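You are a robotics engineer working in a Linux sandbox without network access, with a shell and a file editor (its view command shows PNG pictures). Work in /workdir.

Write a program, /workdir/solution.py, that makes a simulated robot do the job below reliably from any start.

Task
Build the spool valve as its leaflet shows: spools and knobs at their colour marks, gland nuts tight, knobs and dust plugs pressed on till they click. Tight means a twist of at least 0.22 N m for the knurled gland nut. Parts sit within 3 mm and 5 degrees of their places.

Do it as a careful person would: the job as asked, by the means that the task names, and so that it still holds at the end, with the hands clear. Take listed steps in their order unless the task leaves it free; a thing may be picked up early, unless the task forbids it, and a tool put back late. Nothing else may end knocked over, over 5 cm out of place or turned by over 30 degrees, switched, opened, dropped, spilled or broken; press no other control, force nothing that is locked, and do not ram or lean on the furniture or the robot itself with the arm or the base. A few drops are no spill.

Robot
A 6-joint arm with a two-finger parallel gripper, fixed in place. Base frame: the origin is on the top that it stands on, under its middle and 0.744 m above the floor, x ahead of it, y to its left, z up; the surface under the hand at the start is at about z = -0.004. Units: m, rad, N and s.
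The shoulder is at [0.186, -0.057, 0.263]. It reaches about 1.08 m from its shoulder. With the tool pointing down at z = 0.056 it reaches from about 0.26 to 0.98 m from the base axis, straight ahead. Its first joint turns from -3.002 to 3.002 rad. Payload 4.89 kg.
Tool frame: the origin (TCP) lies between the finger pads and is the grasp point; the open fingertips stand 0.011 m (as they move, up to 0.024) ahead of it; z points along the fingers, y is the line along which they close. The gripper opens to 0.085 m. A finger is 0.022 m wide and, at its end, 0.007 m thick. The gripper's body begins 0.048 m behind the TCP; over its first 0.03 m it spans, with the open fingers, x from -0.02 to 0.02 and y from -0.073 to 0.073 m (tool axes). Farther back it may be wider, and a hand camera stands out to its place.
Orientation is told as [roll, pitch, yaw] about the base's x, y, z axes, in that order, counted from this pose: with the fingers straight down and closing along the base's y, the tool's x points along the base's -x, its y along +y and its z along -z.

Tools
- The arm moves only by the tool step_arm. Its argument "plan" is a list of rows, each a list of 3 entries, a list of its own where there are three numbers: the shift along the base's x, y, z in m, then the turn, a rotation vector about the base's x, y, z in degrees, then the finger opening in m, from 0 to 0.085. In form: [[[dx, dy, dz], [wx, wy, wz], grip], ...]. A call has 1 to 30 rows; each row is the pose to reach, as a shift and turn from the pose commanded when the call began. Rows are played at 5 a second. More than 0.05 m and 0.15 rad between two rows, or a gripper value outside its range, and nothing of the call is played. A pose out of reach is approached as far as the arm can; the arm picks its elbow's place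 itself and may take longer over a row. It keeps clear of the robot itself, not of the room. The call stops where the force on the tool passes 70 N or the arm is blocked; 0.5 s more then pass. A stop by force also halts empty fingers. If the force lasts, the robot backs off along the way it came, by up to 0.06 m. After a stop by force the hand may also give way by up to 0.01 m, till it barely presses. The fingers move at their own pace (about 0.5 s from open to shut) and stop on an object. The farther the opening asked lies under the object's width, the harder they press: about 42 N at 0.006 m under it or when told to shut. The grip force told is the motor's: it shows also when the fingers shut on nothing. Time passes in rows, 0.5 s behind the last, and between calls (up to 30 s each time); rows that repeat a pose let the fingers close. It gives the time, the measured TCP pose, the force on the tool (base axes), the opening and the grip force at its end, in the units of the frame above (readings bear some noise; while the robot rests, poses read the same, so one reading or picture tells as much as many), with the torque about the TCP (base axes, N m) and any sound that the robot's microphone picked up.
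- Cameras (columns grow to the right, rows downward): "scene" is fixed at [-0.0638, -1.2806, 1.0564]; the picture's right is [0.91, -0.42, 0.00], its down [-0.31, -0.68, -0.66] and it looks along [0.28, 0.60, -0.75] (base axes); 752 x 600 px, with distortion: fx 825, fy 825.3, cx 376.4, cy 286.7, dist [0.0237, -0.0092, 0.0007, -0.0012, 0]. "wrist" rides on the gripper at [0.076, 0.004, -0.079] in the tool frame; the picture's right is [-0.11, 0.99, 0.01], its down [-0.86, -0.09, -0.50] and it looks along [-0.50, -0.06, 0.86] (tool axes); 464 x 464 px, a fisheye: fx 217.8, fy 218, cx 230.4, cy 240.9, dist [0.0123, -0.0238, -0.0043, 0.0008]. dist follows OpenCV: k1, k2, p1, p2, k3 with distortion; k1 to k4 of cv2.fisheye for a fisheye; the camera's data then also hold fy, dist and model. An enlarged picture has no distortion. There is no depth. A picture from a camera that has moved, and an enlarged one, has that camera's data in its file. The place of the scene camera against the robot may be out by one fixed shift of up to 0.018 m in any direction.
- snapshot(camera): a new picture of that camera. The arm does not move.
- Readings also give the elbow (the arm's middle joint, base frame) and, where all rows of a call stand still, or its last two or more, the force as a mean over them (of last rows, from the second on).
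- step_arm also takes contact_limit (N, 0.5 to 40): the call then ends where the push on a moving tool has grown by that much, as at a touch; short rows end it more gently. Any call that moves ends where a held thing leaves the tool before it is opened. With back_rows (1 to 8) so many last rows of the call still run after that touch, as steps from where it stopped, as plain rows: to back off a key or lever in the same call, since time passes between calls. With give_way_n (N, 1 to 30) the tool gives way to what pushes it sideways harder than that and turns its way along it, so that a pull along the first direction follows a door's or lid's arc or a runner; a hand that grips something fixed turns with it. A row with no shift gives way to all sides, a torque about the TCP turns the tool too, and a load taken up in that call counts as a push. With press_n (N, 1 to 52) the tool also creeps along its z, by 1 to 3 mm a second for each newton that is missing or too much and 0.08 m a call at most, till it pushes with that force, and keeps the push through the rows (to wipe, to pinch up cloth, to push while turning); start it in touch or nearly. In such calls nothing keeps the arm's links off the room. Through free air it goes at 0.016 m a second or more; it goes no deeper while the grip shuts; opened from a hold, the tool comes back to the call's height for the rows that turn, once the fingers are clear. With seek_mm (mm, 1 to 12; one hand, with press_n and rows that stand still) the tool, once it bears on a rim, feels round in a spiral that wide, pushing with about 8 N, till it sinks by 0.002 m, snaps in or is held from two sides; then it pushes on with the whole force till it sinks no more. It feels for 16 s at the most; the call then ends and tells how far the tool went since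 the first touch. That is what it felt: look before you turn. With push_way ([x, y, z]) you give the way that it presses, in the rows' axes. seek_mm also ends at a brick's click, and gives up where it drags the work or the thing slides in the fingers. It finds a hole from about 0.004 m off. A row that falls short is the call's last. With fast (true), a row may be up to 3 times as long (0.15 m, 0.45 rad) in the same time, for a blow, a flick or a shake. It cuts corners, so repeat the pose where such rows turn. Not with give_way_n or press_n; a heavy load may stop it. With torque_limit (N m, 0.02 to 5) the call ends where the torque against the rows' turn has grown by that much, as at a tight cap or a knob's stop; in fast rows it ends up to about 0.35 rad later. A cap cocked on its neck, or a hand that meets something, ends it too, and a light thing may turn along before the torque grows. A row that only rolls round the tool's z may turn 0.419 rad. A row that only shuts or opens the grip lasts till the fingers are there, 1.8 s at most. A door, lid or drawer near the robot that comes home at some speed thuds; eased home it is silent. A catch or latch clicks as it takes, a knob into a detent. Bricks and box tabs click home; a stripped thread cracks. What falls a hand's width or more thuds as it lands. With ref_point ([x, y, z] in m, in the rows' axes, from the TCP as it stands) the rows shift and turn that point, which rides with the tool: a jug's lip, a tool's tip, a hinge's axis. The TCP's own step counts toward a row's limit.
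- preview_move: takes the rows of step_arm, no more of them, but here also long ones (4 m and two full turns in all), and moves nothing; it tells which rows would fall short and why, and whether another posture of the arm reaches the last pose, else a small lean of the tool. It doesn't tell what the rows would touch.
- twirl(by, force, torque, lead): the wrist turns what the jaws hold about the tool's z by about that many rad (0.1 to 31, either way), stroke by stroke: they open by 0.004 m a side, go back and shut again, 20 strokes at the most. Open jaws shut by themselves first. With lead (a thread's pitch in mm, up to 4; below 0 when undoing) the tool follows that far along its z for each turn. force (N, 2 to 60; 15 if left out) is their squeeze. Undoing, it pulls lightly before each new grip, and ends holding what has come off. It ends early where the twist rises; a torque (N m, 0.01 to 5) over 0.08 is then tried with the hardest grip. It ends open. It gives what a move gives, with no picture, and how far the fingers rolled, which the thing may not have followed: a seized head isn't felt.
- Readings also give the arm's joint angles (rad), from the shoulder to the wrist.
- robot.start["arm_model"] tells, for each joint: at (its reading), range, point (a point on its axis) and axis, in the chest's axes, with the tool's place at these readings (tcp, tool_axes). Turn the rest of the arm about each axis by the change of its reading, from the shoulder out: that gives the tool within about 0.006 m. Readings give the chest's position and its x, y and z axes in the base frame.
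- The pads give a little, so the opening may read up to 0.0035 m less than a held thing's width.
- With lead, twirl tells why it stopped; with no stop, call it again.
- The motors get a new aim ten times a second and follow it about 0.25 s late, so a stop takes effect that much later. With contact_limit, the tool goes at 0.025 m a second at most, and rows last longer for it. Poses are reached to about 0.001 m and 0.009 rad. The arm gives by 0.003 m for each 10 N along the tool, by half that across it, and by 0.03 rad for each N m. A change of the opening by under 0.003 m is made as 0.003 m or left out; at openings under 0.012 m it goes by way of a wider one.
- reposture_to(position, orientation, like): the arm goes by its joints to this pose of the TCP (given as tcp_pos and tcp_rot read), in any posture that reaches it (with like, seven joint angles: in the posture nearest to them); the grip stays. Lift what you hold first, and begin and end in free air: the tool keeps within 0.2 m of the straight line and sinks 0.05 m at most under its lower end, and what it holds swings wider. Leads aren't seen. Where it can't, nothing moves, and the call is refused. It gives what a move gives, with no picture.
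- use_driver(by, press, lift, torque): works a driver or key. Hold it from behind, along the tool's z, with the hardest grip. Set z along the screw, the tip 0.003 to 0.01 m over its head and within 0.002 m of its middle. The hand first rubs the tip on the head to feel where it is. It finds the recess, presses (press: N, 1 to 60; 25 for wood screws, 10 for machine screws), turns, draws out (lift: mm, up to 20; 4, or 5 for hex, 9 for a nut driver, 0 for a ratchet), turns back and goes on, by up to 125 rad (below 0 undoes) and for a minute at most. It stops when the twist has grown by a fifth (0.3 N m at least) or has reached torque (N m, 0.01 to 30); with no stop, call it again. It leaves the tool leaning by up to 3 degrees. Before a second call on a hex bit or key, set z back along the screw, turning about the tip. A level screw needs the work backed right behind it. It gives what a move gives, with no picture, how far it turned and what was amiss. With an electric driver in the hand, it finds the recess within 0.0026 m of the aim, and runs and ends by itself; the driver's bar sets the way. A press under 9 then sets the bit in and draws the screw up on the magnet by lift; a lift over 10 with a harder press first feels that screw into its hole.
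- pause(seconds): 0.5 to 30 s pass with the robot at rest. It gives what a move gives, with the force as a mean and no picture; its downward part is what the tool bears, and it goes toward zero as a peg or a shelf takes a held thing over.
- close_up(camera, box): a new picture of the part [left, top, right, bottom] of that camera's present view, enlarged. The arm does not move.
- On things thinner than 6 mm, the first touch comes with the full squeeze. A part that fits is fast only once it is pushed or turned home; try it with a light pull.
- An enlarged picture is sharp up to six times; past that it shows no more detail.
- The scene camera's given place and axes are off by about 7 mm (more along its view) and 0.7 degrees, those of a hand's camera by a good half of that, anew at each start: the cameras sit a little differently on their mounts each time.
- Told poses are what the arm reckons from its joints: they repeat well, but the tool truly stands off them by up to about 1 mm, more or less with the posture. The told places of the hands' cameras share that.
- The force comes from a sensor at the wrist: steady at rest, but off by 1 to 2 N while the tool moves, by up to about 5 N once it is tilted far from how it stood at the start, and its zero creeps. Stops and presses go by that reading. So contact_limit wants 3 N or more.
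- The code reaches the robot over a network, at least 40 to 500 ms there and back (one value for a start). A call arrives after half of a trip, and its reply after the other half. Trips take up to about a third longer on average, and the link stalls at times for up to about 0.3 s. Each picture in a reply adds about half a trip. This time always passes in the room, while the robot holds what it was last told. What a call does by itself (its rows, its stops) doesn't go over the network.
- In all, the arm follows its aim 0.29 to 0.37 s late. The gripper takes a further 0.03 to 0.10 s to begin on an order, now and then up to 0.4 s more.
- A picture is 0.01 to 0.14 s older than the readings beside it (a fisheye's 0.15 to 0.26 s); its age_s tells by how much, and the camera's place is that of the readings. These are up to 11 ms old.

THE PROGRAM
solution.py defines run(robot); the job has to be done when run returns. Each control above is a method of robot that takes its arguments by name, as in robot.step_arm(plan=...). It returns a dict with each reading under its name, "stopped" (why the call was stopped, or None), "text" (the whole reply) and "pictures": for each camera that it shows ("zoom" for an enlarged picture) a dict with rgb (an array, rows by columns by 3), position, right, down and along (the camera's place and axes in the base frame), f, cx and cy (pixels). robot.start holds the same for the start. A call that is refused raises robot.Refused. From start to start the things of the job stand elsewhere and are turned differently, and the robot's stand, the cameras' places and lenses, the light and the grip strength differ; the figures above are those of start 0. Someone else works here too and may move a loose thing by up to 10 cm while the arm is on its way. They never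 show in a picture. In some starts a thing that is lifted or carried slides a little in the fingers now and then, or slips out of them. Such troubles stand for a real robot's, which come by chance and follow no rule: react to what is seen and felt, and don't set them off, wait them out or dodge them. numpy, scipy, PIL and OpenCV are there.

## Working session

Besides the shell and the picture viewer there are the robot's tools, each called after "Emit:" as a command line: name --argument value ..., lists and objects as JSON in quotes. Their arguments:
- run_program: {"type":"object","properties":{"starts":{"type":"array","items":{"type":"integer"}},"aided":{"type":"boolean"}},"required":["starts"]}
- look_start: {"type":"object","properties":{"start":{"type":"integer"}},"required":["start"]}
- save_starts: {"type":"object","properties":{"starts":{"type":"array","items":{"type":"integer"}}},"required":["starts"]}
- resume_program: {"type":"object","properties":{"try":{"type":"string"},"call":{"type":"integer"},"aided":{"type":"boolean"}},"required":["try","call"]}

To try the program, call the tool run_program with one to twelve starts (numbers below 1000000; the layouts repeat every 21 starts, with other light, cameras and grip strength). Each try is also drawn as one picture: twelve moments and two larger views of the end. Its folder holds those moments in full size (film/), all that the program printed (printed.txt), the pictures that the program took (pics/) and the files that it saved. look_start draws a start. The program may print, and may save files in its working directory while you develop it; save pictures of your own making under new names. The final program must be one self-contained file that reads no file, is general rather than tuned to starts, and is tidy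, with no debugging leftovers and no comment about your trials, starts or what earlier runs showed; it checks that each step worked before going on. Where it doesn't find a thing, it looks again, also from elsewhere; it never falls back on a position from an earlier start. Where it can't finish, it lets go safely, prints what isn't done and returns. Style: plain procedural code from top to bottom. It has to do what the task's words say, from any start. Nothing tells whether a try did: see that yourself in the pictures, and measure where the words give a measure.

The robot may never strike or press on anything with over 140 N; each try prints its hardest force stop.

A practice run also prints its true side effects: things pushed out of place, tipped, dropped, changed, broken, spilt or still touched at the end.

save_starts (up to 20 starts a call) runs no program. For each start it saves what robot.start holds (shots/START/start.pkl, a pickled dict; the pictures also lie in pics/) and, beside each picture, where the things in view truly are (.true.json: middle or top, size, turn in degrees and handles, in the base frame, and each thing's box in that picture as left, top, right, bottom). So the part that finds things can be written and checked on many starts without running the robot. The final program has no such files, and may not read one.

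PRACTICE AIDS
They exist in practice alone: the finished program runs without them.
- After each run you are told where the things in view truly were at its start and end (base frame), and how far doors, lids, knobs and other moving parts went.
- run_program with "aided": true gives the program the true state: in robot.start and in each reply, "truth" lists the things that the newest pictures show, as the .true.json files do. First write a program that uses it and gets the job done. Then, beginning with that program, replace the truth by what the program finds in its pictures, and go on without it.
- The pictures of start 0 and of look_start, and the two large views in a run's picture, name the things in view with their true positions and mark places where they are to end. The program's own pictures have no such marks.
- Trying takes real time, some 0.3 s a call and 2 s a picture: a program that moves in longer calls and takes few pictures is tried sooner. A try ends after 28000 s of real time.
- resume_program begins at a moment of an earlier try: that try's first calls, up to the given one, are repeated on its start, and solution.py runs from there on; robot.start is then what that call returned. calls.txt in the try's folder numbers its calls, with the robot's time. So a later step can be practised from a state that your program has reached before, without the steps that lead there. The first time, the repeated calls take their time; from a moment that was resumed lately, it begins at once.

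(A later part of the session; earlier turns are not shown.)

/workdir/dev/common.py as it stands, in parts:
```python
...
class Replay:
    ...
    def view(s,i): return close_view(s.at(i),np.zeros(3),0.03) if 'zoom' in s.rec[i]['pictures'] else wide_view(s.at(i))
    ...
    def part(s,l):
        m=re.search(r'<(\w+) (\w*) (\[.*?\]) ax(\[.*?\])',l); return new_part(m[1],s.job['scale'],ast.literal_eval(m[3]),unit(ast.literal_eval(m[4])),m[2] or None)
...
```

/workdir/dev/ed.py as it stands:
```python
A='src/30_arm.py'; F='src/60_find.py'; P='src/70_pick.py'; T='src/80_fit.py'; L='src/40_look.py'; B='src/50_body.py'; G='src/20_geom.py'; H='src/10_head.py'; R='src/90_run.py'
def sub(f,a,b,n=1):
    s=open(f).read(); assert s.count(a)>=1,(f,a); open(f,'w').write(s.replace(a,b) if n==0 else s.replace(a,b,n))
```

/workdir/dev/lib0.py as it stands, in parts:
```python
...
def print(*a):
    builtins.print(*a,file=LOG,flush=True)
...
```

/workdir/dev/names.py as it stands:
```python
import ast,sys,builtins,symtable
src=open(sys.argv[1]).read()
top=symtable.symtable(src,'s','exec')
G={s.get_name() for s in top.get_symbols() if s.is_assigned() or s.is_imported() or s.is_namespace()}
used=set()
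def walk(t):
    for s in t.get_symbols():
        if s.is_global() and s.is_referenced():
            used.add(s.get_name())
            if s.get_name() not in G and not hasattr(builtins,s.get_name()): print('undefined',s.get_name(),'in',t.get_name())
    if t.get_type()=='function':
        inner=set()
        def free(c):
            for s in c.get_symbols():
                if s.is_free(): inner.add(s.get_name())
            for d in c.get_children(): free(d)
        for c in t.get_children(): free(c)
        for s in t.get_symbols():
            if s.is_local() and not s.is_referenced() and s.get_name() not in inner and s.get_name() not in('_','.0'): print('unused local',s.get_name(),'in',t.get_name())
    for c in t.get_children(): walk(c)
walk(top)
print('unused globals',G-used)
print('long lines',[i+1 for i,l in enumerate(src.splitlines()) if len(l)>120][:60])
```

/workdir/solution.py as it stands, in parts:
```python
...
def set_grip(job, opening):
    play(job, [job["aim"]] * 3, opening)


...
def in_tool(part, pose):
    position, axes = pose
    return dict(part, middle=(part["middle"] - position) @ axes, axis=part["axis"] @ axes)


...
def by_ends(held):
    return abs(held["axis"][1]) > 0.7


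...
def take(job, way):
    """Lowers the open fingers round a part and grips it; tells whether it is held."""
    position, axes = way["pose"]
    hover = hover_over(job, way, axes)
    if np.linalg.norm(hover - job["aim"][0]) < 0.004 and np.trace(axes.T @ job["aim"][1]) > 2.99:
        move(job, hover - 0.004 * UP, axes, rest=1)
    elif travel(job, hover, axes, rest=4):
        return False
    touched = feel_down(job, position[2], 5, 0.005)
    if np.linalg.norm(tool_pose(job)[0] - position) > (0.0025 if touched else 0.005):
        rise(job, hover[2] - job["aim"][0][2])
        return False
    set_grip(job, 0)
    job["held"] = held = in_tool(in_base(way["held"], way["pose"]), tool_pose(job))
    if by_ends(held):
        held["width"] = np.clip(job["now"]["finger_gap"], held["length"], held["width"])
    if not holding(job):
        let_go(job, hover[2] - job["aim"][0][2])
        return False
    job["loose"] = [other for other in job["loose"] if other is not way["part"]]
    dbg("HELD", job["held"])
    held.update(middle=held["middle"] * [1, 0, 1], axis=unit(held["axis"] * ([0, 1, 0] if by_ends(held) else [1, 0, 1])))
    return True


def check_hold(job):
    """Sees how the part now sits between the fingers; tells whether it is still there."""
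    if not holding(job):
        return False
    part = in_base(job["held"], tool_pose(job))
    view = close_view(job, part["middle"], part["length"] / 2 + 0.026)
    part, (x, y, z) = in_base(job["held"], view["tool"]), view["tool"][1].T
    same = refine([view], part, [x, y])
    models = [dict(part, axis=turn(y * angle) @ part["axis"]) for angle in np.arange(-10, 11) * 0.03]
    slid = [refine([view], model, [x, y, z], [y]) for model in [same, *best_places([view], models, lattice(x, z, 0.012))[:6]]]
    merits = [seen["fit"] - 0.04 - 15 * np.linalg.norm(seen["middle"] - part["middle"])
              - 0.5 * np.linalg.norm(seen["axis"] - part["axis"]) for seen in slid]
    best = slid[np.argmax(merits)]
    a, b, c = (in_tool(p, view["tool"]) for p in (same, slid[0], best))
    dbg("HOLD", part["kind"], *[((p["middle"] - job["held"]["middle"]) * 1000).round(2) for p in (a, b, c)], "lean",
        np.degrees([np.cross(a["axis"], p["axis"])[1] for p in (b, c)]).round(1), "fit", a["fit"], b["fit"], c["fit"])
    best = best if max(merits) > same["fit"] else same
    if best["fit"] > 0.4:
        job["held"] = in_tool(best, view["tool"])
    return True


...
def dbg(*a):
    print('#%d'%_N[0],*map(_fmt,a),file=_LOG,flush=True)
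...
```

View /workdir/v/a.png

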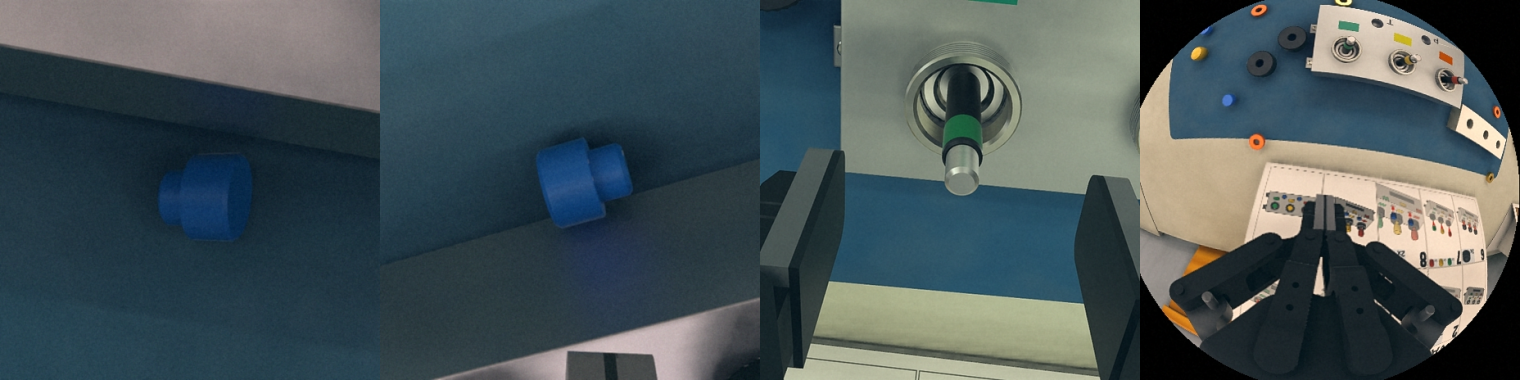

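```bash
cd /workdir && python - <<'E'
exec(open('dev/ed.py').read())
sub(P,'''    set_grip(job, 0)
    job["held"] = held''','''    set_grip(job, way["part"]["length"] - 0.005 if by_ends(way["held"]) else 0)
    job["held"] = held''')
sub(P,'''    a, b, c = (in_tool(p, view["tool"]) for p in (same, slid[0], best))
    dbg("HOLD", part["kind"], *[((p["middle"] - job["held"]["middle"]) * 1000).round(2) for p in (a, b, c)], "lean",
        np.degrees([np.cross(a["axis"], p["axis"])[1] for p in (b, c)]).round(1), "fit", a["fit"], b["fit"], c["fit"])
''','''    dbg("HOLD", part["kind"], *[((p["middle"] - part["middle"]) @ view["tool"][1] * 1000).round(2) for p in (same, best)], "lean", np.degrees(np.cross(same["axis"], best["axis"]) @ y).round(1), "fit", same["fit"], best["fit"])
''')
E
cat > dev/clean.py <<'E'
import ast,glob
src=''.join(open(f).read() for f in sorted(glob.glob('/workdir/src/*.py'))); lines=src.split('\n'); drop=set()
for n in ast.walk(ast.parse(src)):
    if isinstance(n,ast.Expr) and isinstance(n.value,ast.Call) and ast.unparse(n.value.func) in('dbg','_JOB.append'): drop|=set(range(n.lineno-1,n.end_lineno))
out='\n'.join(l for i,l in enumerate(lines) if i not in drop); compile(out,'s','exec'); open('/workdir/solution.py','w').write(out)
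for i,l in enumerate(out.split('\n')):
    if len(l)>120: print(i+1,l)
E
python dev/clean.py; python dev/names.py solution.py | cut -c1-200; wc -l solution.py
```

```text
650     order = min(itertools.permutations(HUES), key=lambda names: sum(hue_gap(HUES[n], h) ** 2 for n, h in zip(names, hues)))
848     return paint.max() > (2 if part["kind"] == "nut" else 12) and hue_gap(hue, middle) <= spread and least <= saturation <= most
1034     views = [blanked(view, job["loose"] + [part for part in job["fitted"] if part["kind"] not in SUNK]) for view in views]
1282     if -held["axis"][2] < np.cos(steepest) or foot_of(in_base(held, release_pose(held, 0, seat)))[2] > seat["inside"][2]:
1339                                   goal=pose, stage=(heading, place, slope), staged=dict(staged, middle=staged["middle"] - UP * fall)))
1358         plans = [staged_way(job, grasps(job, other, other), [np.pi / 2, 0]) for other in others if other["kind"] != "spool"]
1418     held.update(middle=held["middle"] * [1, 0, 1], axis=unit(held["axis"] * ([0, 1, 0] if by_ends(held) else [1, 0, 1])))
1431     slid = [refine([view], model, [x, y, z], [y]) for model in [same, *best_places([view], models, lattice(x, z, 0.012))[:6]]]
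1450     job["loose"].append(dict(part, middle=at_height(part["middle"], job["table"] + depth_under(part)), floor=job["table"]))
1675     job.update({name: [] for name in ("heard", "loose", "fitted", "doubted", "failed", "boxes", "rack", "necks", "ports",
unused local ring in skin
unused local but in surroundings
unused local margin in hand_at
unused local position in hand_at
unused local axes in hand_at
unused local count in colour_patches
unused local point in faces
unused local angles in rest_axes
unused local screens in best_places
unused local size in best_places
unused local points in inspect
unused local spot in inspect
unused local slopes in best_way
unused local points in approach
unused local spot in approach
unused globals {'run'}
long lines [650, 848, 1034, 1282, 1339, 1358, 1418, 1431, 1450, 1675]
1707 solution.py
```

```bash
cd /workdir && ls src dev && grep -n "gets_to" src/*.py | cut -c1-200 && wc -l src/*.py
```

```text
dev:
cal0.py
circ.py
clean.py
common.py
drop.py
ed.py
ev.py
h0.npy
h0z.npy
insp.py
lg.py
lib0.py
mont.py
mv.py
names.py
probe.py
prof.py
prof2.py
sh.py
show.py
sum.py
survey_main.py
t1.py
t10.py
t11.py
t12.py
t13.py
t2.py
t20.py
t21.py
t22.py
t23.py
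t24.py
t25.py
t26.py
t27.py
t28.py
t29.py
t3.py
t30.py
t31.py
t32.py
t33.py
t34.py
t35.py
t36.py
t37.py
t38.py
t39.py
t4.py
t40.py
t41.py
t42.py
t43.py
t44.py
t45.py
t46.py
t47.py
t5.py
t6.py
t7.py
t8.py
t9.py
wrap.py

src:
10_head.py
20_geom.py
30_arm.py
40_look.py
50_body.py
60_find.py
70_pick.py
80_fit.py
90_run.py
src/30_arm.py:221:def gets_to(job, way, goal=None):
src/70_pick.py:127:    return next((way for way in ways if gets_to(job, way["pose"])), None)
src/70_pick.py:171:            if not gets_to(job, plan["pose"]) or not gets_to(job, plan["pose"], plan["goal"]):
src/70_pick.py:173:            if slope or any(-way["held"]["axis"][2] > 0.75 and way["merit"] > 2 and gets_to(job, way["pose"])
   92 src/10_head.py
  250 src/20_geom.py
  233 src/30_arm.py
   77 src/40_look.py
  140 src/50_body.py
  384 src/60_find.py
  285 src/70_pick.py
  227 src/80_fit.py
   42 src/90_run.py
 1730 total
```

```bash
cd /workdir && cat src/70_pick.py | cut -c1-200
```

```text
# ---------------------------------------------------------------- planning a hold

def in_tool(part, pose):
    position, axes = pose
    return dict(part, middle=(part["middle"] - position) @ axes, axis=part["axis"] @ axes)


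def in_base(part, pose):
    position, axes = pose
    return dict(part, middle=position + axes @ part["middle"], axis=axes @ part["axis"])


def near(points, place, reach):
    return points[np.linalg.norm(points[:, :2] - place[:2], axis=1) < reach]


def finger_depth(axes, gap):
    """How far the fingers' lowest corner lies under the TCP."""
    return -axes[2, 2] * tip_reach(gap) + 0.011 * abs(axes[2, 0])


def grasp_pose(part, axes, height, past, aside=0.0):
    """The tool's pose with the pads on a part at a height over its foot, clear of what it rests on."""
    position = foot_of(part) + height * part["axis"] - axes @ [aside, 0, tip_reach(part["width"]) - past]
    lowest = part["middle"][2] - depth_under(part) + 0.002 + finger_depth(axes, part["width"])
    return at_height(position, max(position[2], lowest)), axes


def side_holds(job, part, tilt):
    """The holds on a part's side at one tilt of the hand: their merit, the pose and the part in tool axes."""
    headings = bearing(part["axis"]) + np.array([0, np.pi]) if lies(part) else job["front"] + np.arange(36) * np.pi / 18
    ends = (1, -1) if lies(part) and part["kind"] in SYMMETRIC else (1,)
    holds = np.array(HOLDS[part["kind"]][:3 if lies(part) else 1]) * part["scale"] / 1000
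    for (rank, (height, past, low, high)), end in itertools.product(enumerate(holds), ends):
        turned = dict(part, axis=end * part["axis"], width=2 * radius_at(part, height))
        for heading, aside in itertools.product(headings, (0, 0.007, -0.007)):
            pose = grasp_pose(turned, tool_axes(heading, tilt), height, past, aside)
            held = in_tool(turned, pose)
            x, _, z = (foot_of(held) + np.outer(np.arange(low, high, 0.0005), held["axis"])).T
            bite = 0.0005 * np.sum((np.abs(x) < 0.0105) & (z < tip_reach(held["width"])))
            if bite > 0.003:
                yield 300 * min(bite - 0.008, 0) - 120 * abs(aside) - rank, pose, held


def end_holds(part, tilt):
    """The same for holds on the two ends of a short lying part, which serve to move it."""
    for swing, aside in itertools.product(np.radians([90, -90, 65, -65, 115, -115]), (0, 0.005, -0.005)):
        axes = tool_axes(bearing(part["axis"]) + swing, tilt)
        square = abs(part["axis"] @ axes[:, 1])
        if square > 0.72 and part["length"] < 0.06:
            spanned = dict(part, width=np.ptp(skin(part) @ axes[:, 1]))
            pose = grasp_pose(spanned, axes, part["length"] / 2, 0.007, aside)
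            yield -1 - 30 * (1 - square) - 120 * abs(aside), pose, in_tool(spanned, pose)


def room_for(job, pose, opening, points):
    """The least room on the way down to a pose; less than none if it is out of reach."""
    position, axes = pose
    if not reaches(job, pose) or not reaches(job, (position + 0.12 * UP, axes)):
        return -1.0
    room = clearance(job, pose, opening, points)
    return min(room, clearance(job, (position + 0.03 * UP, axes), opening, points)) if room > 0 else room


def grasps(job, part, but):
    """For each way in which a part can sit in the fingers the best grasp; the best of them comes first."""
    known, clutter = (near(points, part["middle"], 0.5) for points in (surroundings(job, but, False), job["clutter"]))
    ways, distinct = [], {}
    for tilt in np.radians([0, 10, -10, 20, -20, 30, -30, 40, -40, 50, 58]):
        holds = [*side_holds(job, part, tilt), *end_holds(part, tilt)]
        for (merit, pose, held), spare in itertools.product(holds, (0.016, 0.007)):
            opening = held["width"] + spare
            room = room_for(job, pose, opening, known)
            if room > 0.0005:
                failures = sum(apart(pose[0], position) < 0.015 and np.trace(pose[1].T @ axes) > 2.85
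                               for position, axes in job["failed"])
                merit += (600 * min(room, 0.006) + 100 * min(room, 0.015) + 60 * spare - 5 * abs(tilt) - 4 * failures
                          + 300 * np.clip(clearance(job, pose, opening, clutter), -0.002, 0.012)
                          - 0.4 * abs(wrapped(bearing(pose[1][:, 0]) - job["front"])))
                ways.append({"merit": merit, "part": part, "pose": pose, "opening": opening, "held": held})
        if part["axis"][2] > 0.99 and any(way["merit"] > 7.5 - 5 * abs(tilt) for way in ways):
            break
    for way in sorted(ways, key=lambda way: -way["merit"]):
        distinct.setdefault(tuple(np.round([*way["held"]["axis"] * 10, *way["held"]["middle"] * 200])), way)
    return list(distinct.values())


def by_ends(held):
    return abs(held["axis"][1]) > 0.7


def setting_pose(held, heading, foot, slope=np.pi / 2):
    """The tool's pose that puts a held part's foot at a point, its axis rising by slope."""
    lean = np.arctan2(held["axis"][0], -held["axis"][2])
    tilt = min((wrapped(lean + side * (np.pi / 2 - slope)) for side in (-1, 1)), key=abs)
    axes = tool_axes(heading, 0 if by_ends(held) else tilt)
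    return foot - axes @ foot_of(held), axes


def release_pose(held, heading, seat):
    """The tool's lowest pose over a seat: the part is home, or the fingers are just over the mouth."""
    position, axes = setting_pose(held, heading, seat["home"])
    lowest = seat["mouth"][2] + 0.0015 + finger_depth(axes, held["width"])
    return at_height(position, max(position[2], lowest)), axes


def seat_heading(job, held, seat, leeway=0.0):
    """The heading with which a held part is best brought to its seat; None if it cannot go in like that."""
    steepest = leeway + (0.85 if held["kind"] == "spool" else 0.4)
    if -held["axis"][2] < np.cos(steepest) or foot_of(in_base(held, release_pose(held, 0, seat)))[2] > seat["inside"][2]:
        return None
    points, ways = near(surroundings(job), seat["home"], 0.5), []
    points = points[np.linalg.norm(points[:, :2] - seat["home"][:2], axis=1) > 0.022]
    for swing in np.radians(np.arange(-180, 180, 15)):
        pose, opening = release_pose(held, job["front"] + swing, seat), held["width"] + 0.01
        room = clearance(job, pose, opening, points[points[:, 2] > seat["mouth"][2] + 0.002])
        if reaches(job, pose) and room > 0.002 and clearance(job, pose, opening, points) > 0.0005:
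            ways.append((min(room, 0.008) - 0.002 * abs(swing), job["front"] + swing))
    return max(ways)[1] if ways else None


def direct_way(job, ways, seat):
    """The best of some grasps from which a part can go straight to its seat; or None."""
    ways = (way for way in ways if seat_heading(job, way["held"], seat) is not None)
    return next((way for way in ways if gets_to(job, way["pose"])), None)


def free_places(job, points):
    """A few places with much room, on the bench between where the parts stood and the robot's foot."""
    places = on_body(job, 0.04, -0.07, -BODY_HEIGHT) + lattice(2 * job["axes"][:, 0], job["axes"][:, 1], 0.2, 0.01)
    places = places[Delaunay([*job["places"], (0, 0)]).find_simplex(places[:, :2]) >= 0]
    tall = points[points[:, 2] > job["table"] + 0.04]
    merits = (np.minimum(cKDTree(points[:, :2]).query(places[:, :2])[0], 0.07)
              + np.minimum(cKDTree(tall[:, :2]).query(places[:, :2])[0], 0.15) / 3
              - 0.1 * np.abs(np.linalg.norm((places - job["shoulder"])[:, :2], axis=1) - 0.52))
    chosen = []
    for place in places[np.argsort(-merits)]:
        if len(chosen) < 5 and all(apart(place, other) > 0.07 for other in chosen):
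            chosen.append(place)
    return chosen


def resting_pose(job, held, heading, place, slope):
    """The tool's pose that sets a held part down on the bench, its axis rising by slope."""
    position, axes = setting_pose(held, heading, place, slope)
    part = in_base(held, (position, axes))
    position = position + at_height(place, job["table"] + depth_under(part)) - part["middle"]
    return at_height(position, max(position[2], job["table"] + 0.001 + finger_depth(axes, held["width"]))), axes


def staged_way(job, ways, slopes):
    """The best of some grasps from which a part can be set down at a free place, at the first slope that will do."""
    if not ways:
        return None
    points = surroundings(job, ways[0]["part"])
    for slope, place in itertools.product(slopes, free_places(job, points)):
        close, plans = near(points, place, 0.5), []
        for way, heading in itertools.product(ways, np.radians(np.arange(0, 360, 20))):
            pose = resting_pose(job, way["held"], heading, place, slope)
            tilt = np.arccos(np.clip(-pose[1][2, 2], -1, 1))
            if tilt > 1.05 or (slope and by_ends(way["held"])):
                continue
            room, staged = room_for(job, pose, way["opening"], close), in_base(way["held"], pose)
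            fall = staged["middle"][2] - depth_under(staged) - job["table"]
            if room > 0.004:
                plans.append(dict(way, merit=way["merit"] + 200 * min(room, 0.015) - 700 * fall - 5 * tilt,
                                  goal=pose, stage=(heading, place, slope), staged=dict(staged, middle=staged["middle"] - UP * fall)))
        for plan in sorted(plans, key=lambda plan: -plan["merit"])[:18]:
            if not gets_to(job, plan["pose"]) or not gets_to(job, plan["pose"], plan["goal"]):
                continue
            if slope or any(-way["held"]["axis"][2] > 0.75 and way["merit"] > 2 and gets_to(job, way["pose"])
                            for way in grasps(job, plan["staged"], plan["part"])):
                return plan
    return None


def best_way(job, parts, seat):
    """A grasp that takes one of the parts to its seat, or else stands it up, or else moves it or its neighbour."""
    options = [grasps(job, part, part) for part in parts]
    plans = [direct_way(job, ways, seat) for ways in options]
    if not any(plans):
        slopes = [0] if seat["kind"] == "spool" else [np.pi / 2, 0, -np.pi / 2]
        plans = [staged_way(job, ways, slopes) for ways in options]
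    if not any(plans):
        others = [other for other in job["loose"] if 0 < apart(other["middle"], parts[0]["middle"]) < 0.09]
        plans = [staged_way(job, grasps(job, other, other), [np.pi / 2, 0]) for other in others if other["kind"] != "spool"]
    return max(filter(None, plans), key=lambda plan: plan["merit"], default=None)


# ---------------------------------------------------------------- taking a part

def hover_over(job, way, axes):
    part = way["part"]
    top = max(job["table"] + 0.06, part["middle"][2] + depth_under(part) + 0.012)
    return at_height(way["pose"][0], top + finger_depth(axes, way["opening"]))


def approach(job, way):
    """Looks at a part from above its grasp and brings the two up to date; tells whether it was seen there."""
    part, (position, axes) = way["part"], way["pose"]
    upright, points = tool_axes(bearing(axes[:, 0])), surroundings(job, part)
    spot = at_height(part["middle"], hover_over(job, way, upright)[2])
    poses = [(spot - back * upright[:, 0], upright) for back in (0, 0.025, 0.05, 0.075, 0.1)[2 * lies(part):]]
    poses = [raised(job, pose, way["opening"], points, 0.008 if apart(pose[0], spot) else 0.001)
             for pose in [*within_reach(job, poses, 0.01), *within_reach(job, poses, 0.15), poses[0]]]
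    poses = [pose for pose in poses if sees(job, pose, part)] or poses
    travel(job, *poses[0], grip=way["opening"], rest=4)
    seen = locate(job, part)
    if seen:
        swing = turn(UP * wrapped(bearing(seen["axis"]) - bearing(part["axis"])) * lies(part))
        way["pose"] = (seen["middle"] + swing @ (position - part["middle"]), swing @ axes)
        part.update(seen)
    return bool(seen)


def holding(job):
    return bool(job["held"]) and abs(job["now"]["finger_gap"] - job["held"]["width"]) < 0.003


def let_go(job, lift):
    set_grip(job, max(job["held"]["width"], job["now"]["finger_gap"]) + 0.009)
    job["held"] = None
    rise(job, lift)


def take(job, way):
    """Lowers the open fingers round a part and grips it; tells whether it is held."""
    position, axes = way["pose"]
    hover = hover_over(job, way, axes)
    if np.linalg.norm(hover - job["aim"][0]) < 0.004 and np.trace(axes.T @ job["aim"][1]) > 2.99:
        move(job, hover - 0.004 * UP, axes, rest=1)
    elif travel(job, hover, axes, rest=4):
        return False
    touched = feel_down(job, position[2], 5, 0.005)
    if np.linalg.norm(tool_pose(job)[0] - position) > (0.0025 if touched else 0.005):
        rise(job, hover[2] - job["aim"][0][2])
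        return False
    set_grip(job, way["part"]["length"] - 0.005 if by_ends(way["held"]) else 0)
    job["held"] = held = in_tool(in_base(way["held"], way["pose"]), tool_pose(job))
    if by_ends(held):
        held["width"] = np.clip(job["now"]["finger_gap"], held["length"], held["width"])
    if not holding(job):
        let_go(job, hover[2] - job["aim"][0][2])
        return False
    job["loose"] = [other for other in job["loose"] if other is not way["part"]]
    dbg("HELD", job["held"])
    held.update(middle=held["middle"] * [1, 0, 1], axis=unit(held["axis"] * ([0, 1, 0] if by_ends(held) else [1, 0, 1])))
    return True


def check_hold(job):
    """Sees how the part now sits between the fingers; tells whether it is still there."""
    if not holding(job):
        return False
    part = in_base(job["held"], tool_pose(job))
    view = close_view(job, part["middle"], part["length"] / 2 + 0.026)
    part, (x, y, z) = in_base(job["held"], view["tool"]), view["tool"][1].T
    same = refine([view], part, [x, y])
    models = [dict(part, axis=turn(y * angle) @ part["axis"]) for angle in np.arange(-10, 11) * 0.03]
    slid = [refine([view], model, [x, y, z], [y]) for model in [same, *best_places([view], models, lattice(x, z, 0.012))[:6]]]
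    merits = [seen["fit"] - 0.04 - 15 * np.linalg.norm(seen["middle"] - part["middle"])
              - 0.5 * np.linalg.norm(seen["axis"] - part["axis"]) for seen in slid]
    best = slid[np.argmax(merits)]
    dbg("HOLD", part["kind"], *[((p["middle"] - part["middle"]) @ view["tool"][1] * 1000).round(2) for p in (same, best)], "lean", np.degrees(np.cross(same["axis"], best["axis"]) @ y).round(1), "fit",
    best = best if max(merits) > same["fit"] else same
    if best["fit"] > 0.4:
        job["held"] = in_tool(best, view["tool"])
    return True


def set_down(job, heading, place, slope):
    """Puts the held part on the bench; tells whether it was still there to put."""
    position, axes = resting_pose(job, job["held"], heading, place, slope)
    if travel(job, position + 0.02 * UP, axes, rest=4) or not check_hold(job):
        return False
    position, axes = resting_pose(job, job["held"], heading, place, slope)
    move(job, position + 0.012 * UP, axes)
    feel_down(job, position[2] - 0.0005, 4, 0.002)
    part = in_base(job["held"], (position, axes))
    job["loose"].append(dict(part, middle=at_height(part["middle"], job["table"] + depth_under(part)), floor=job["table"]))
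    dbg("SET", job["loose"][-1])
    let_go(job, 0.05)
    return True
```

```bash
cd /workdir && cat src/10_head.py src/30_arm.py | cut -c1-200
```

```text
"""Builds the three-spool valve in the leaflet's order.

Sleeves, spools, guide bushes, seal rings, gland nuts, knobs, dust plugs.
Lengths are in metres unless a table says millimetres. A pose is a pair of
a position and a matrix whose columns are the axes, both in the base frame.
"""
import functools
import itertools

import cv2
import numpy as np
from scipy.ndimage import distance_transform_edt, gaussian_filter1d, maximum_filter
from scipy.optimize import least_squares
from scipy.spatial import Delaunay, cKDTree
from scipy.spatial.transform import Rotation

UP = np.array([0.0, 0.0, 1.0])

# Half sections of the parts: (radius, height above the foot) in millimetres.
SECTIONS = {
    "sleeve": [(7.9, 1), (8.9, 0), (11.5, 0), (12.4, 0.9), (12.4, 48.6), (11.5, 49.5), (8.9, 49.5), (7.9, 48.5)],
    "spool": [(0, 0), (6.9, 0), (7.55, 0.65), (7.55, 45.8), (7, 46.4), (4.6, 46.4), (4.6, 73.7), (4.72, 73.7),
              (4.72, 84.9), (4.62, 84.9), (4.62, 86.4), (3.8, 87.4), (3.8, 97.35), (2.9, 98.45), (0, 98.45)],
    "bush": [(5, 1), (6, 0), (11.5, 0), (12.4, 0.9), (12.4, 9.6), (11.5, 10.5), (6, 10.5), (5, 9.5)],
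    "seal": [(5, 1), (6, 0), (11.6, 0), (12.45, 0.8), (12.45, 7.8), (11.6, 8.6), (6, 8.6), (5, 7.6)],
    "nut": [(5.3, 16.5), (16, 16.5), (16, 0), (19.2, 0), (19.8, 0.6), (19.8, 18.8), (18.65, 20), (6.25, 20),
            (5.3, 19)],
    "knob": [(0, 10), (4, 10), (4, 0), (9.6, 0), (11.05, 1.7), (12.55, 14.5), (11, 24.65), (5.5, 26.4), (0, 27)],
    "plug": [(0, 0), (5.5, 0), (6.3, 1), (6.3, 7.35), (9.42, 7.35), (9.42, 18.2), (8.6, 19.2), (0, 19.2)],
    "neck": [(12.8, 0), (15.7, 0), (15.7, 9.5), (12.8, 9.5)],
    "port": [(0, 0), (7.3, 0), (7.3, 0.05), (0, 0.05)],
    "bore": [(12.8, 0), (38, 0), (38, 51), (12.8, 51)],
}
ORDER = ("sleeve", "spool", "bush", "seal", "nut", "knob", "plug")
SYMMETRIC = ("sleeve", "bush", "seal")
PRESSED = ("knob", "plug")
SUNK = ("sleeve", "spool")
BAND_HEIGHT = 0.079

# How the parts look: hue and its leeway in degrees, least and most saturation; share of the outline that shows.
PAINTS = {"sleeve": (0, 180, 0.0, 0.28), "bush": (56, 27, 0.22, 0.72), "seal": (20, 9, 0.4, 1.0),
          "nut": (0, 180, 0.0, 0.6), "plug": (215, 17, 0.5, 1.0),
          "red": (355, 28, 0.42, 1.0), "yellow": (53, 24, 0.52, 1.0), "green": (138, 30, 0.38, 1.0)}
USUAL_SCORE = {"sleeve": 0.56, "spool": 0.52, "bush": 0.72, "seal": 0.72, "nut": 0.68, "knob": 0.72, "plug": 0.62}

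# Where a part is held, the best hold first, in millimetres: height over its foot, fingertips past that,
# and the heights between which its side can be gripped.
HOLDS = {"sleeve": [(42, 8, 1, 48), (25, 8, 1, 48)], "spool": [(79, 8.5, 47, 86), (63, 8.5, 47, 86), (30, 8.5, 1, 45)],
         "bush": [(6.5, 3.5, 1, 9.6)], "seal": [(5.5, 3, 1, 7.8)], "nut": [(13, 7, 1, 19)],
         "knob": [(14.5, 8.5, 10, 19)], "plug": [(14, 5, 7.5, 18)]}

# Heights of a part's foot over the mouth of its neck or port, in millimetres:
# where it may first touch, where it is surely in, and where it is home.
DEPTHS = {"sleeve": (0, -8, -60.5), "spool": (0, -22, -60.5), "bush": (38, 20, -11), "seal": (38, 20, -0.5),
          "nut": (38, 1, -8.4), "knob": (38, 35.5, 28), "plug": (0, -1.2, -7.2)}
NUT_PITCH = 1.5
NUT_TORQUE = 0.32

# The spools' rack at scale 1.
RACK_HEIGHT = 0.0275
RACK_FLOOR = 0.0058

# The valve body at scale 1, from the middle colour mark: along the row, towards the necks, up.
MARK_PITCH = 0.065
MARK_SIZE = (0.0225, 0.012)
NECK_BACK = 0.034
NECK_RISE = 0.0095
BODY_HEIGHT = 0.0592
PORTS = [(-0.0325, -0.0138, 0.0), (0.0325, -0.0138, 0.0)]
HUES = {"red": 355, "yellow": 45, "green": 130}

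# The arm: TCP to the wrist's middle, wrist link, sideways offset, usable span, usable roll.
TOOL_LENGTH = 0.242
WRIST_LINK = 0.1
WRIST_OFFSET = 0.134
ARM_SPAN = (0.155, 0.803)
ROLL_RANGE = 2.85
SAFE_HEIGHT = 0.16
BASE_BLOCK = (0.15, 0.215, 0.07)
TOOL_DOWN = np.diag([-1.0, 1.0, -1.0])

# Where the marks are viewed from to calibrate the wrist camera: swing, shift to the side, height.
CALIBRATION_VIEWS = [(0, 0, 0.2), (2.3, 0, 0.2), (2.3, 0, 0.08), (1.15, 0, 0.08), (0, 0.09, 0.12), (0, 0, 0.08),
                     (0, -0.09, 0.12), (-1.15, 0, 0.08), (-2.3, 0, 0.08), (-2.3, 0, 0.17), (-0.4, 0.1, 0.16),
                     (-0.4, -0.1, 0.16)]

# The searches for a lost part, one after the other: how much wider and higher than the first survey.
SURVEYS = [(0, 0), (0.09, 0), (0.14, 0.15)]


class Trouble(Exception):
    """A step could not be done."""


# ---------------------------------------------------------------- the arm

def tool_axes(heading, tilt=0.0):
    """Tool axes with the camera towards heading; a positive tilt raises the camera's side."""
    return turn(UP * (heading + np.pi)) @ TOOL_DOWN @ turn([0, tilt, 0])


def tool_pose(job):
    axes = Rotation.from_euler("xyz", job["now"]["tcp_rot"]).as_matrix() @ TOOL_DOWN
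    return np.array(job["now"]["tcp_pos"]), axes


def tip_reach(gap):
    """How far the fingertips stand ahead of the TCP at an opening."""
    return np.sqrt(0.0575 ** 2 - (gap / 2 - 0.0057) ** 2) - 0.0332


def posture(job, pose):
    """The wrist's roll and the middles of the wrist's three housings, and whether the arm reaches the pose."""
    position, axes = pose
    wrist = position - TOOL_LENGTH * axes[:, 2]
    out = max(apart(wrist, job["shoulder"]), WRIST_OFFSET)
    sideways = level(bearing(wrist - job["shoulder"]) + np.arccos(WRIST_OFFSET / out))
    link = unit(np.cross(axes[:, 2], sideways))
    housings = np.array([wrist, wrist - WRIST_LINK * link, wrist - WRIST_LINK * link - WRIST_OFFSET * sideways])
    roll = np.arctan2(link @ axes[:, 1], -link @ axes[:, 0])
    span = np.linalg.norm(housings[2] - job["shoulder"])
    reached = ARM_SPAN[0] < span < ARM_SPAN[1] and out > 0.225 and abs(sideways @ axes[:, 2]) < 0.85
    return roll, housings, reached and abs(roll) < ROLL_RANGE


def reaches(job, pose):
    """Whether a pose is within reach, and not near one that the arm has fallen short of."""
    _, housings, reached = posture(job, pose)
    return reached and all(np.linalg.norm(housings[2] - housing) > 0.05 for housing in job["unreached"])


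def within_reach(job, poses, most):
    """The poses, each drawn towards the middle of the arm's range till it is reached; or else left out."""
    for position, axes in poses:
        inward = unit(at_height(job["shoulder"] - position, 0)) * np.sign(apart(position, job["shoulder"]) - 0.5)
        drawn_in = ((position + shift * inward, axes) for shift in np.arange(0, most, 0.02))
        yield from itertools.islice((pose for pose in drawn_in if reaches(job, pose)), 1)


def rows_for(job, poses):
    """Poses as the rows of a plan; a turn is counted on past half a circle."""
    rows, last = [], np.zeros(3)
    for position, axes in poses:
        vector = turn_between(job["aim"][1], axes)
        last = vector - 2 * np.pi * unit(vector) * (np.linalg.norm(vector - last) > np.pi)
        rows.append([(position - job["aim"][0]).tolist(), np.degrees(last).tolist(), job["grip"]])
    return rows


def take_reply(job, reply):
    job["now"] = reply
    job["heard"] += [line for line in reply["text"].splitlines() if line.startswith("heard")]
    return reply


def play(job, poses, grip=None, **options):
    """Runs the tool through the poses; tells why it stopped early or fell short, or None."""
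    job["grip"] = job["grip"] if grip is None else float(np.clip(grip, 0, 0.085))
    size, short = 30 if options else 20, False
    for first in range(0, len(poses), size):
        chunk = (line(job, job["aim"], poses[first])[:-1] * short + poses[first:first + size])[:30]
        reply = take_reply(job, job["robot"].step_arm(plan=rows_for(job, chunk), **options))
        # Rows count from the commanded pose, which is not told: it is tracked, and drawn to the readings.
        (position, axes), (now, now_axes) = poses[:first + size][-1], tool_pose(job)
        short = bool(np.linalg.norm(now - position) > 0.002 or np.linalg.norm(turn_between(axes, now_axes)) > 0.02)
        if reply["stopped"] or short:
            job["aim"] = (now, now_axes)
        else:
            job["aim"] = (position + 0.3 * (now - position), turn(0.3 * turn_between(axes, now_axes)) @ axes)
        if reply["stopped"]:
            return reply["stopped"]
    if short and "out of reach" in job["now"]["text"]:
        job["unreached"].append(posture(job, poses[-1])[1][2])
        return "out of reach"
    return None


def line(job, start, end, step=0.04):
    """Poses from start to end, round the robot's own foot; the wrist rolls the way that its range allows."""
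    leans = [Rotation.align_vectors(axes[:, 2], -UP)[0].as_rotvec() for _, axes in (start, end)]
    first, last = (bearing(turn(-lean) @ axes[:, 0]) for lean, (_, axes) in zip(leans, (start, end)))
    swing = wrapped(bearing(end[0] - job["shoulder"]) - bearing(start[0] - job["shoulder"]))
    rough = swing + posture(job, start)[0] - posture(job, end)[0]
    spin = rough + wrapped(last - first - rough)
    angle = abs(spin) + np.linalg.norm(leans[1] - leans[0])
    spans = [apart(point, job["shoulder"]) for point in np.linspace(start[0], end[0], 21)]
    arc = swing * (min(spans) < min(spans[0], spans[-1], 0.27) - 0.005)
    way = turn(-arc * UP) @ (end[0] - job["shoulder"]) - (start[0] - job["shoulder"])
    count, poses = int(np.ceil(max(1, (np.linalg.norm(way) + abs(arc) * max(spans)) / step, angle / 0.13))), []
    for k in np.arange(1, count + 1) / count:
        position = job["shoulder"] + turn(k * arc * UP) @ (start[0] - job["shoulder"] + k * way)
        poses.append((position, turn(leans[0] + (leans[1] - leans[0]) * k) @ tool_axes(first + spin * k)))
    return poses


def move(job, position, axes=None, step=0.03, rest=0, grip=None):
    end = (position, job["aim"][1] if axes is None else axes)
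    return play(job, line(job, job["aim"], end, step) + [end] * rest, grip)


def set_grip(job, opening):
    play(job, [job["aim"]] * 3, opening)


def feel_down(job, z, limit=6.0, step=0.003):
    """Lowers the TCP to z, but stops at a touch; tells whether there was one."""
    end = (at_height(job["aim"][0], z), job["aim"][1])
    return bool(play(job, line(job, job["aim"], end, step), contact_limit=limit))


def rise(job, by, grip=None):
    move(job, job["aim"][0] + UP * by, step=0.015, grip=grip)


# ---------------------------------------------------------------- keeping clear

def new_box(middle, axes, half):
    return {"middle": np.array(middle, float), "axes": axes, "half": np.array(half, float)}


def skin(thing):
    """Points on the surface of a part or a box."""
    if "half" in thing:
        grid = np.stack(np.meshgrid(*(np.linspace(-1, 1, int(h / 0.003) + 2) for h in thing["half"])), -1)
        return thing["middle"] + (grid[np.abs(grid).max(-1) > 0.999] * thing["half"]) @ thing["axes"].T
    heights = np.linspace(0.001, 0.999, int(thing["length"] / 0.006) + 2) * thing["length"]
    ring = np.array([level(angle) for angle in np.linspace(0, 2 * np.pi, 20, endpoint=False)])
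    points = np.concatenate([radius_at(thing, z) * ring + z * UP for z in heights]
                            + [radius_at(thing, z) * ring[::4] / 2 + z * UP for z in heights[[0, -1]]])
    return foot_of(thing) + points @ axes_round(thing["axis"]).T


def surroundings(job, but=None, clutter=True):
    """Points on all that is known to stand on the bench."""
    things = [thing for thing in job["loose"] + job["fitted"] + job["boxes"] + job["rack"] if thing is not but]
    return np.concatenate([job["own"], job["leaflet"], *map(skin, things)] + [job["clutter"]] * clutter)


def hand_boxes(gap):
    """One half of the hand as boxes in tool axes: their lower and upper corners."""
    tip, pad = tip_reach(gap), gap / 2
    return np.array([
        [(-0.011, pad, tip - 0.038), (0.011, pad + 0.008, tip)],
        [(-0.008, pad, tip - 0.04), (0.008, pad + 0.015, tip - 0.016)],
        [(-0.02, pad, tip - 0.05), (0.02, pad + 0.02, tip - 0.036)],
        [(-0.014, pad, tip - 0.06), (0.014, pad + 0.034, tip - 0.041)],
        [(-0.02, pad, tip - 0.078), (0.02, pad / 2 + 0.053, tip - 0.058)],
        [(-0.02, 0, -0.095), (0.02, pad / 4 + 0.064, -0.048)],
        [(-0.065, 0, -0.13), (0.0, 0.022, -0.077)],
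        [(0.0, 0, -0.125), (0.08, 0.012, -0.088)],
        [(0.062, 0, -0.115), (0.106, 0.024, -0.07)]])


def hand_at(pose, gap, margin):
    """Both halves of the hand as boxes at a pose, from the fingertips back."""
    position, axes = pose
    return [new_box(position + axes @ ((low + high) / 2 * [1, side, 1]), axes, (high - low) / 2 + margin)
            for low, high in hand_boxes(gap) for side in (-1, 1)]


def clearance(job, pose, gap, points):
    """The least room that the hand and the wrist have at a pose."""
    position, axes = pose
    local = (points - position) @ axes
    local[:, 1] = np.abs(local[:, 1])
    local = local[(local[:, 0] ** 2 + local[:, 1] ** 2 < 0.15 ** 2) & (local[:, 2] < 0.08)]
    boxes, housings = hand_boxes(gap), posture(job, pose)[1]
    rooms = [0.05, housings[:, 2].min() - 0.07 - job["table"]]
    for low, high in boxes[2:]:
        corners = np.array(list(itertools.product((low[0], high[0]), (-high[1], high[1]), (low[2], high[2]))))
        rooms.append(position[2] + (corners @ axes[2]).min() - job["table"])
    if len(local):
        beyond = np.maximum(boxes[:, None, 0] - local, local - boxes[:, None, 1])
        rooms.append((np.linalg.norm(np.maximum(beyond, 0), axis=2) + np.minimum(beyond.max(2), 0)).min())
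        rooms.append(np.maximum(np.hypot(local[:, 0], local[:, 1]) - 0.043, local[:, 2] + 0.072).min())
    high = points[points[:, 2] > housings[:, 2].min() - 0.12]
    if len(high):
        rooms.append(np.linalg.norm(high - housings[:, None], axis=2).min() - 0.075)
    return float(min(rooms))


def raised(job, pose, gap, points, room=0.015):
    """A pose lifted till the hand has room."""
    position, axes = pose
    while position[2] < job["table"] + 0.4 and clearance(job, (position, axes), gap, points) < room:
        position = position + 0.005 * UP
    return position, axes


def route(job, start, end, held, gap):
    """Poses up, over all that is in the way, and down; a part is carried low if all others are known."""
    points = surroundings(job)
    hang = max(0.025, np.linalg.norm(held["middle"]) + held["length"] / 2 + 0.005) if held else 0.025
    sweep = hang if min(-start[1][2, 2], -end[1][2, 2]) < 0.95 else 0.02
    height = max(min(start[0][2], end[0][2]), job["table"] + 0.065 + hang)
    if apart(start[0], end[0]) > 0.03 and (len(missing(job)) > 1 or not held):
        height = max(height, job["table"] + SAFE_HEIGHT)
    for position, axes in line(job, start, end, 0.02)[::2] + [end]:
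        under = points[np.linalg.norm(points[:, :2] - position[:2], axis=1) < 0.02 + sweep, 2]
        height = max(height, under.max(initial=-1) + hang + 0.012)
        height = raised(job, (at_height(position, height), axes), gap, points)[0][2]
    corners = [start, *((at_height(position, max(height, position[2])), axes) for position, axes in (start, end)), end]
    steps = (0.03, 0.03 if held else 0.04, 0.02)
    return [pose for a, b, step in zip(corners, corners[1:], steps) for pose in line(job, a, b, step)]


def travel(job, position, axes, grip=None, rest=2):
    """Goes to a pose and rests there for some rows; tells why it did not get there, or None."""
    poses = route(job, job["aim"], (position, axes), job["held"], max(job["now"]["finger_gap"], grip or 0))
    return play(job, poses + [(position, axes)] * rest, grip)


def gets_to(job, way, goal=None):
    """Asks the robot whether it gets to a grasp and, with the part, on to a goal; a miss is noted."""
    if not reaches(job, goal or way["pose"]):
        return False
    poses = route(job, job["aim"], way["pose"], job["held"], way["opening"])
    if goal:
        poses += route(job, way["pose"], goal, way["held"], way["opening"])
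    poses = poses[::-1 - len(poses) // 30][::-1]
    if "would fall short" in job["robot"].preview_move(plan=rows_for(job, poses))["text"]:
        dbg("UNREACHED", poses[-1][0], bool(goal))
        job["unreached"].append(posture(job, poses[-1])[1][2])
        return False
    return True
```

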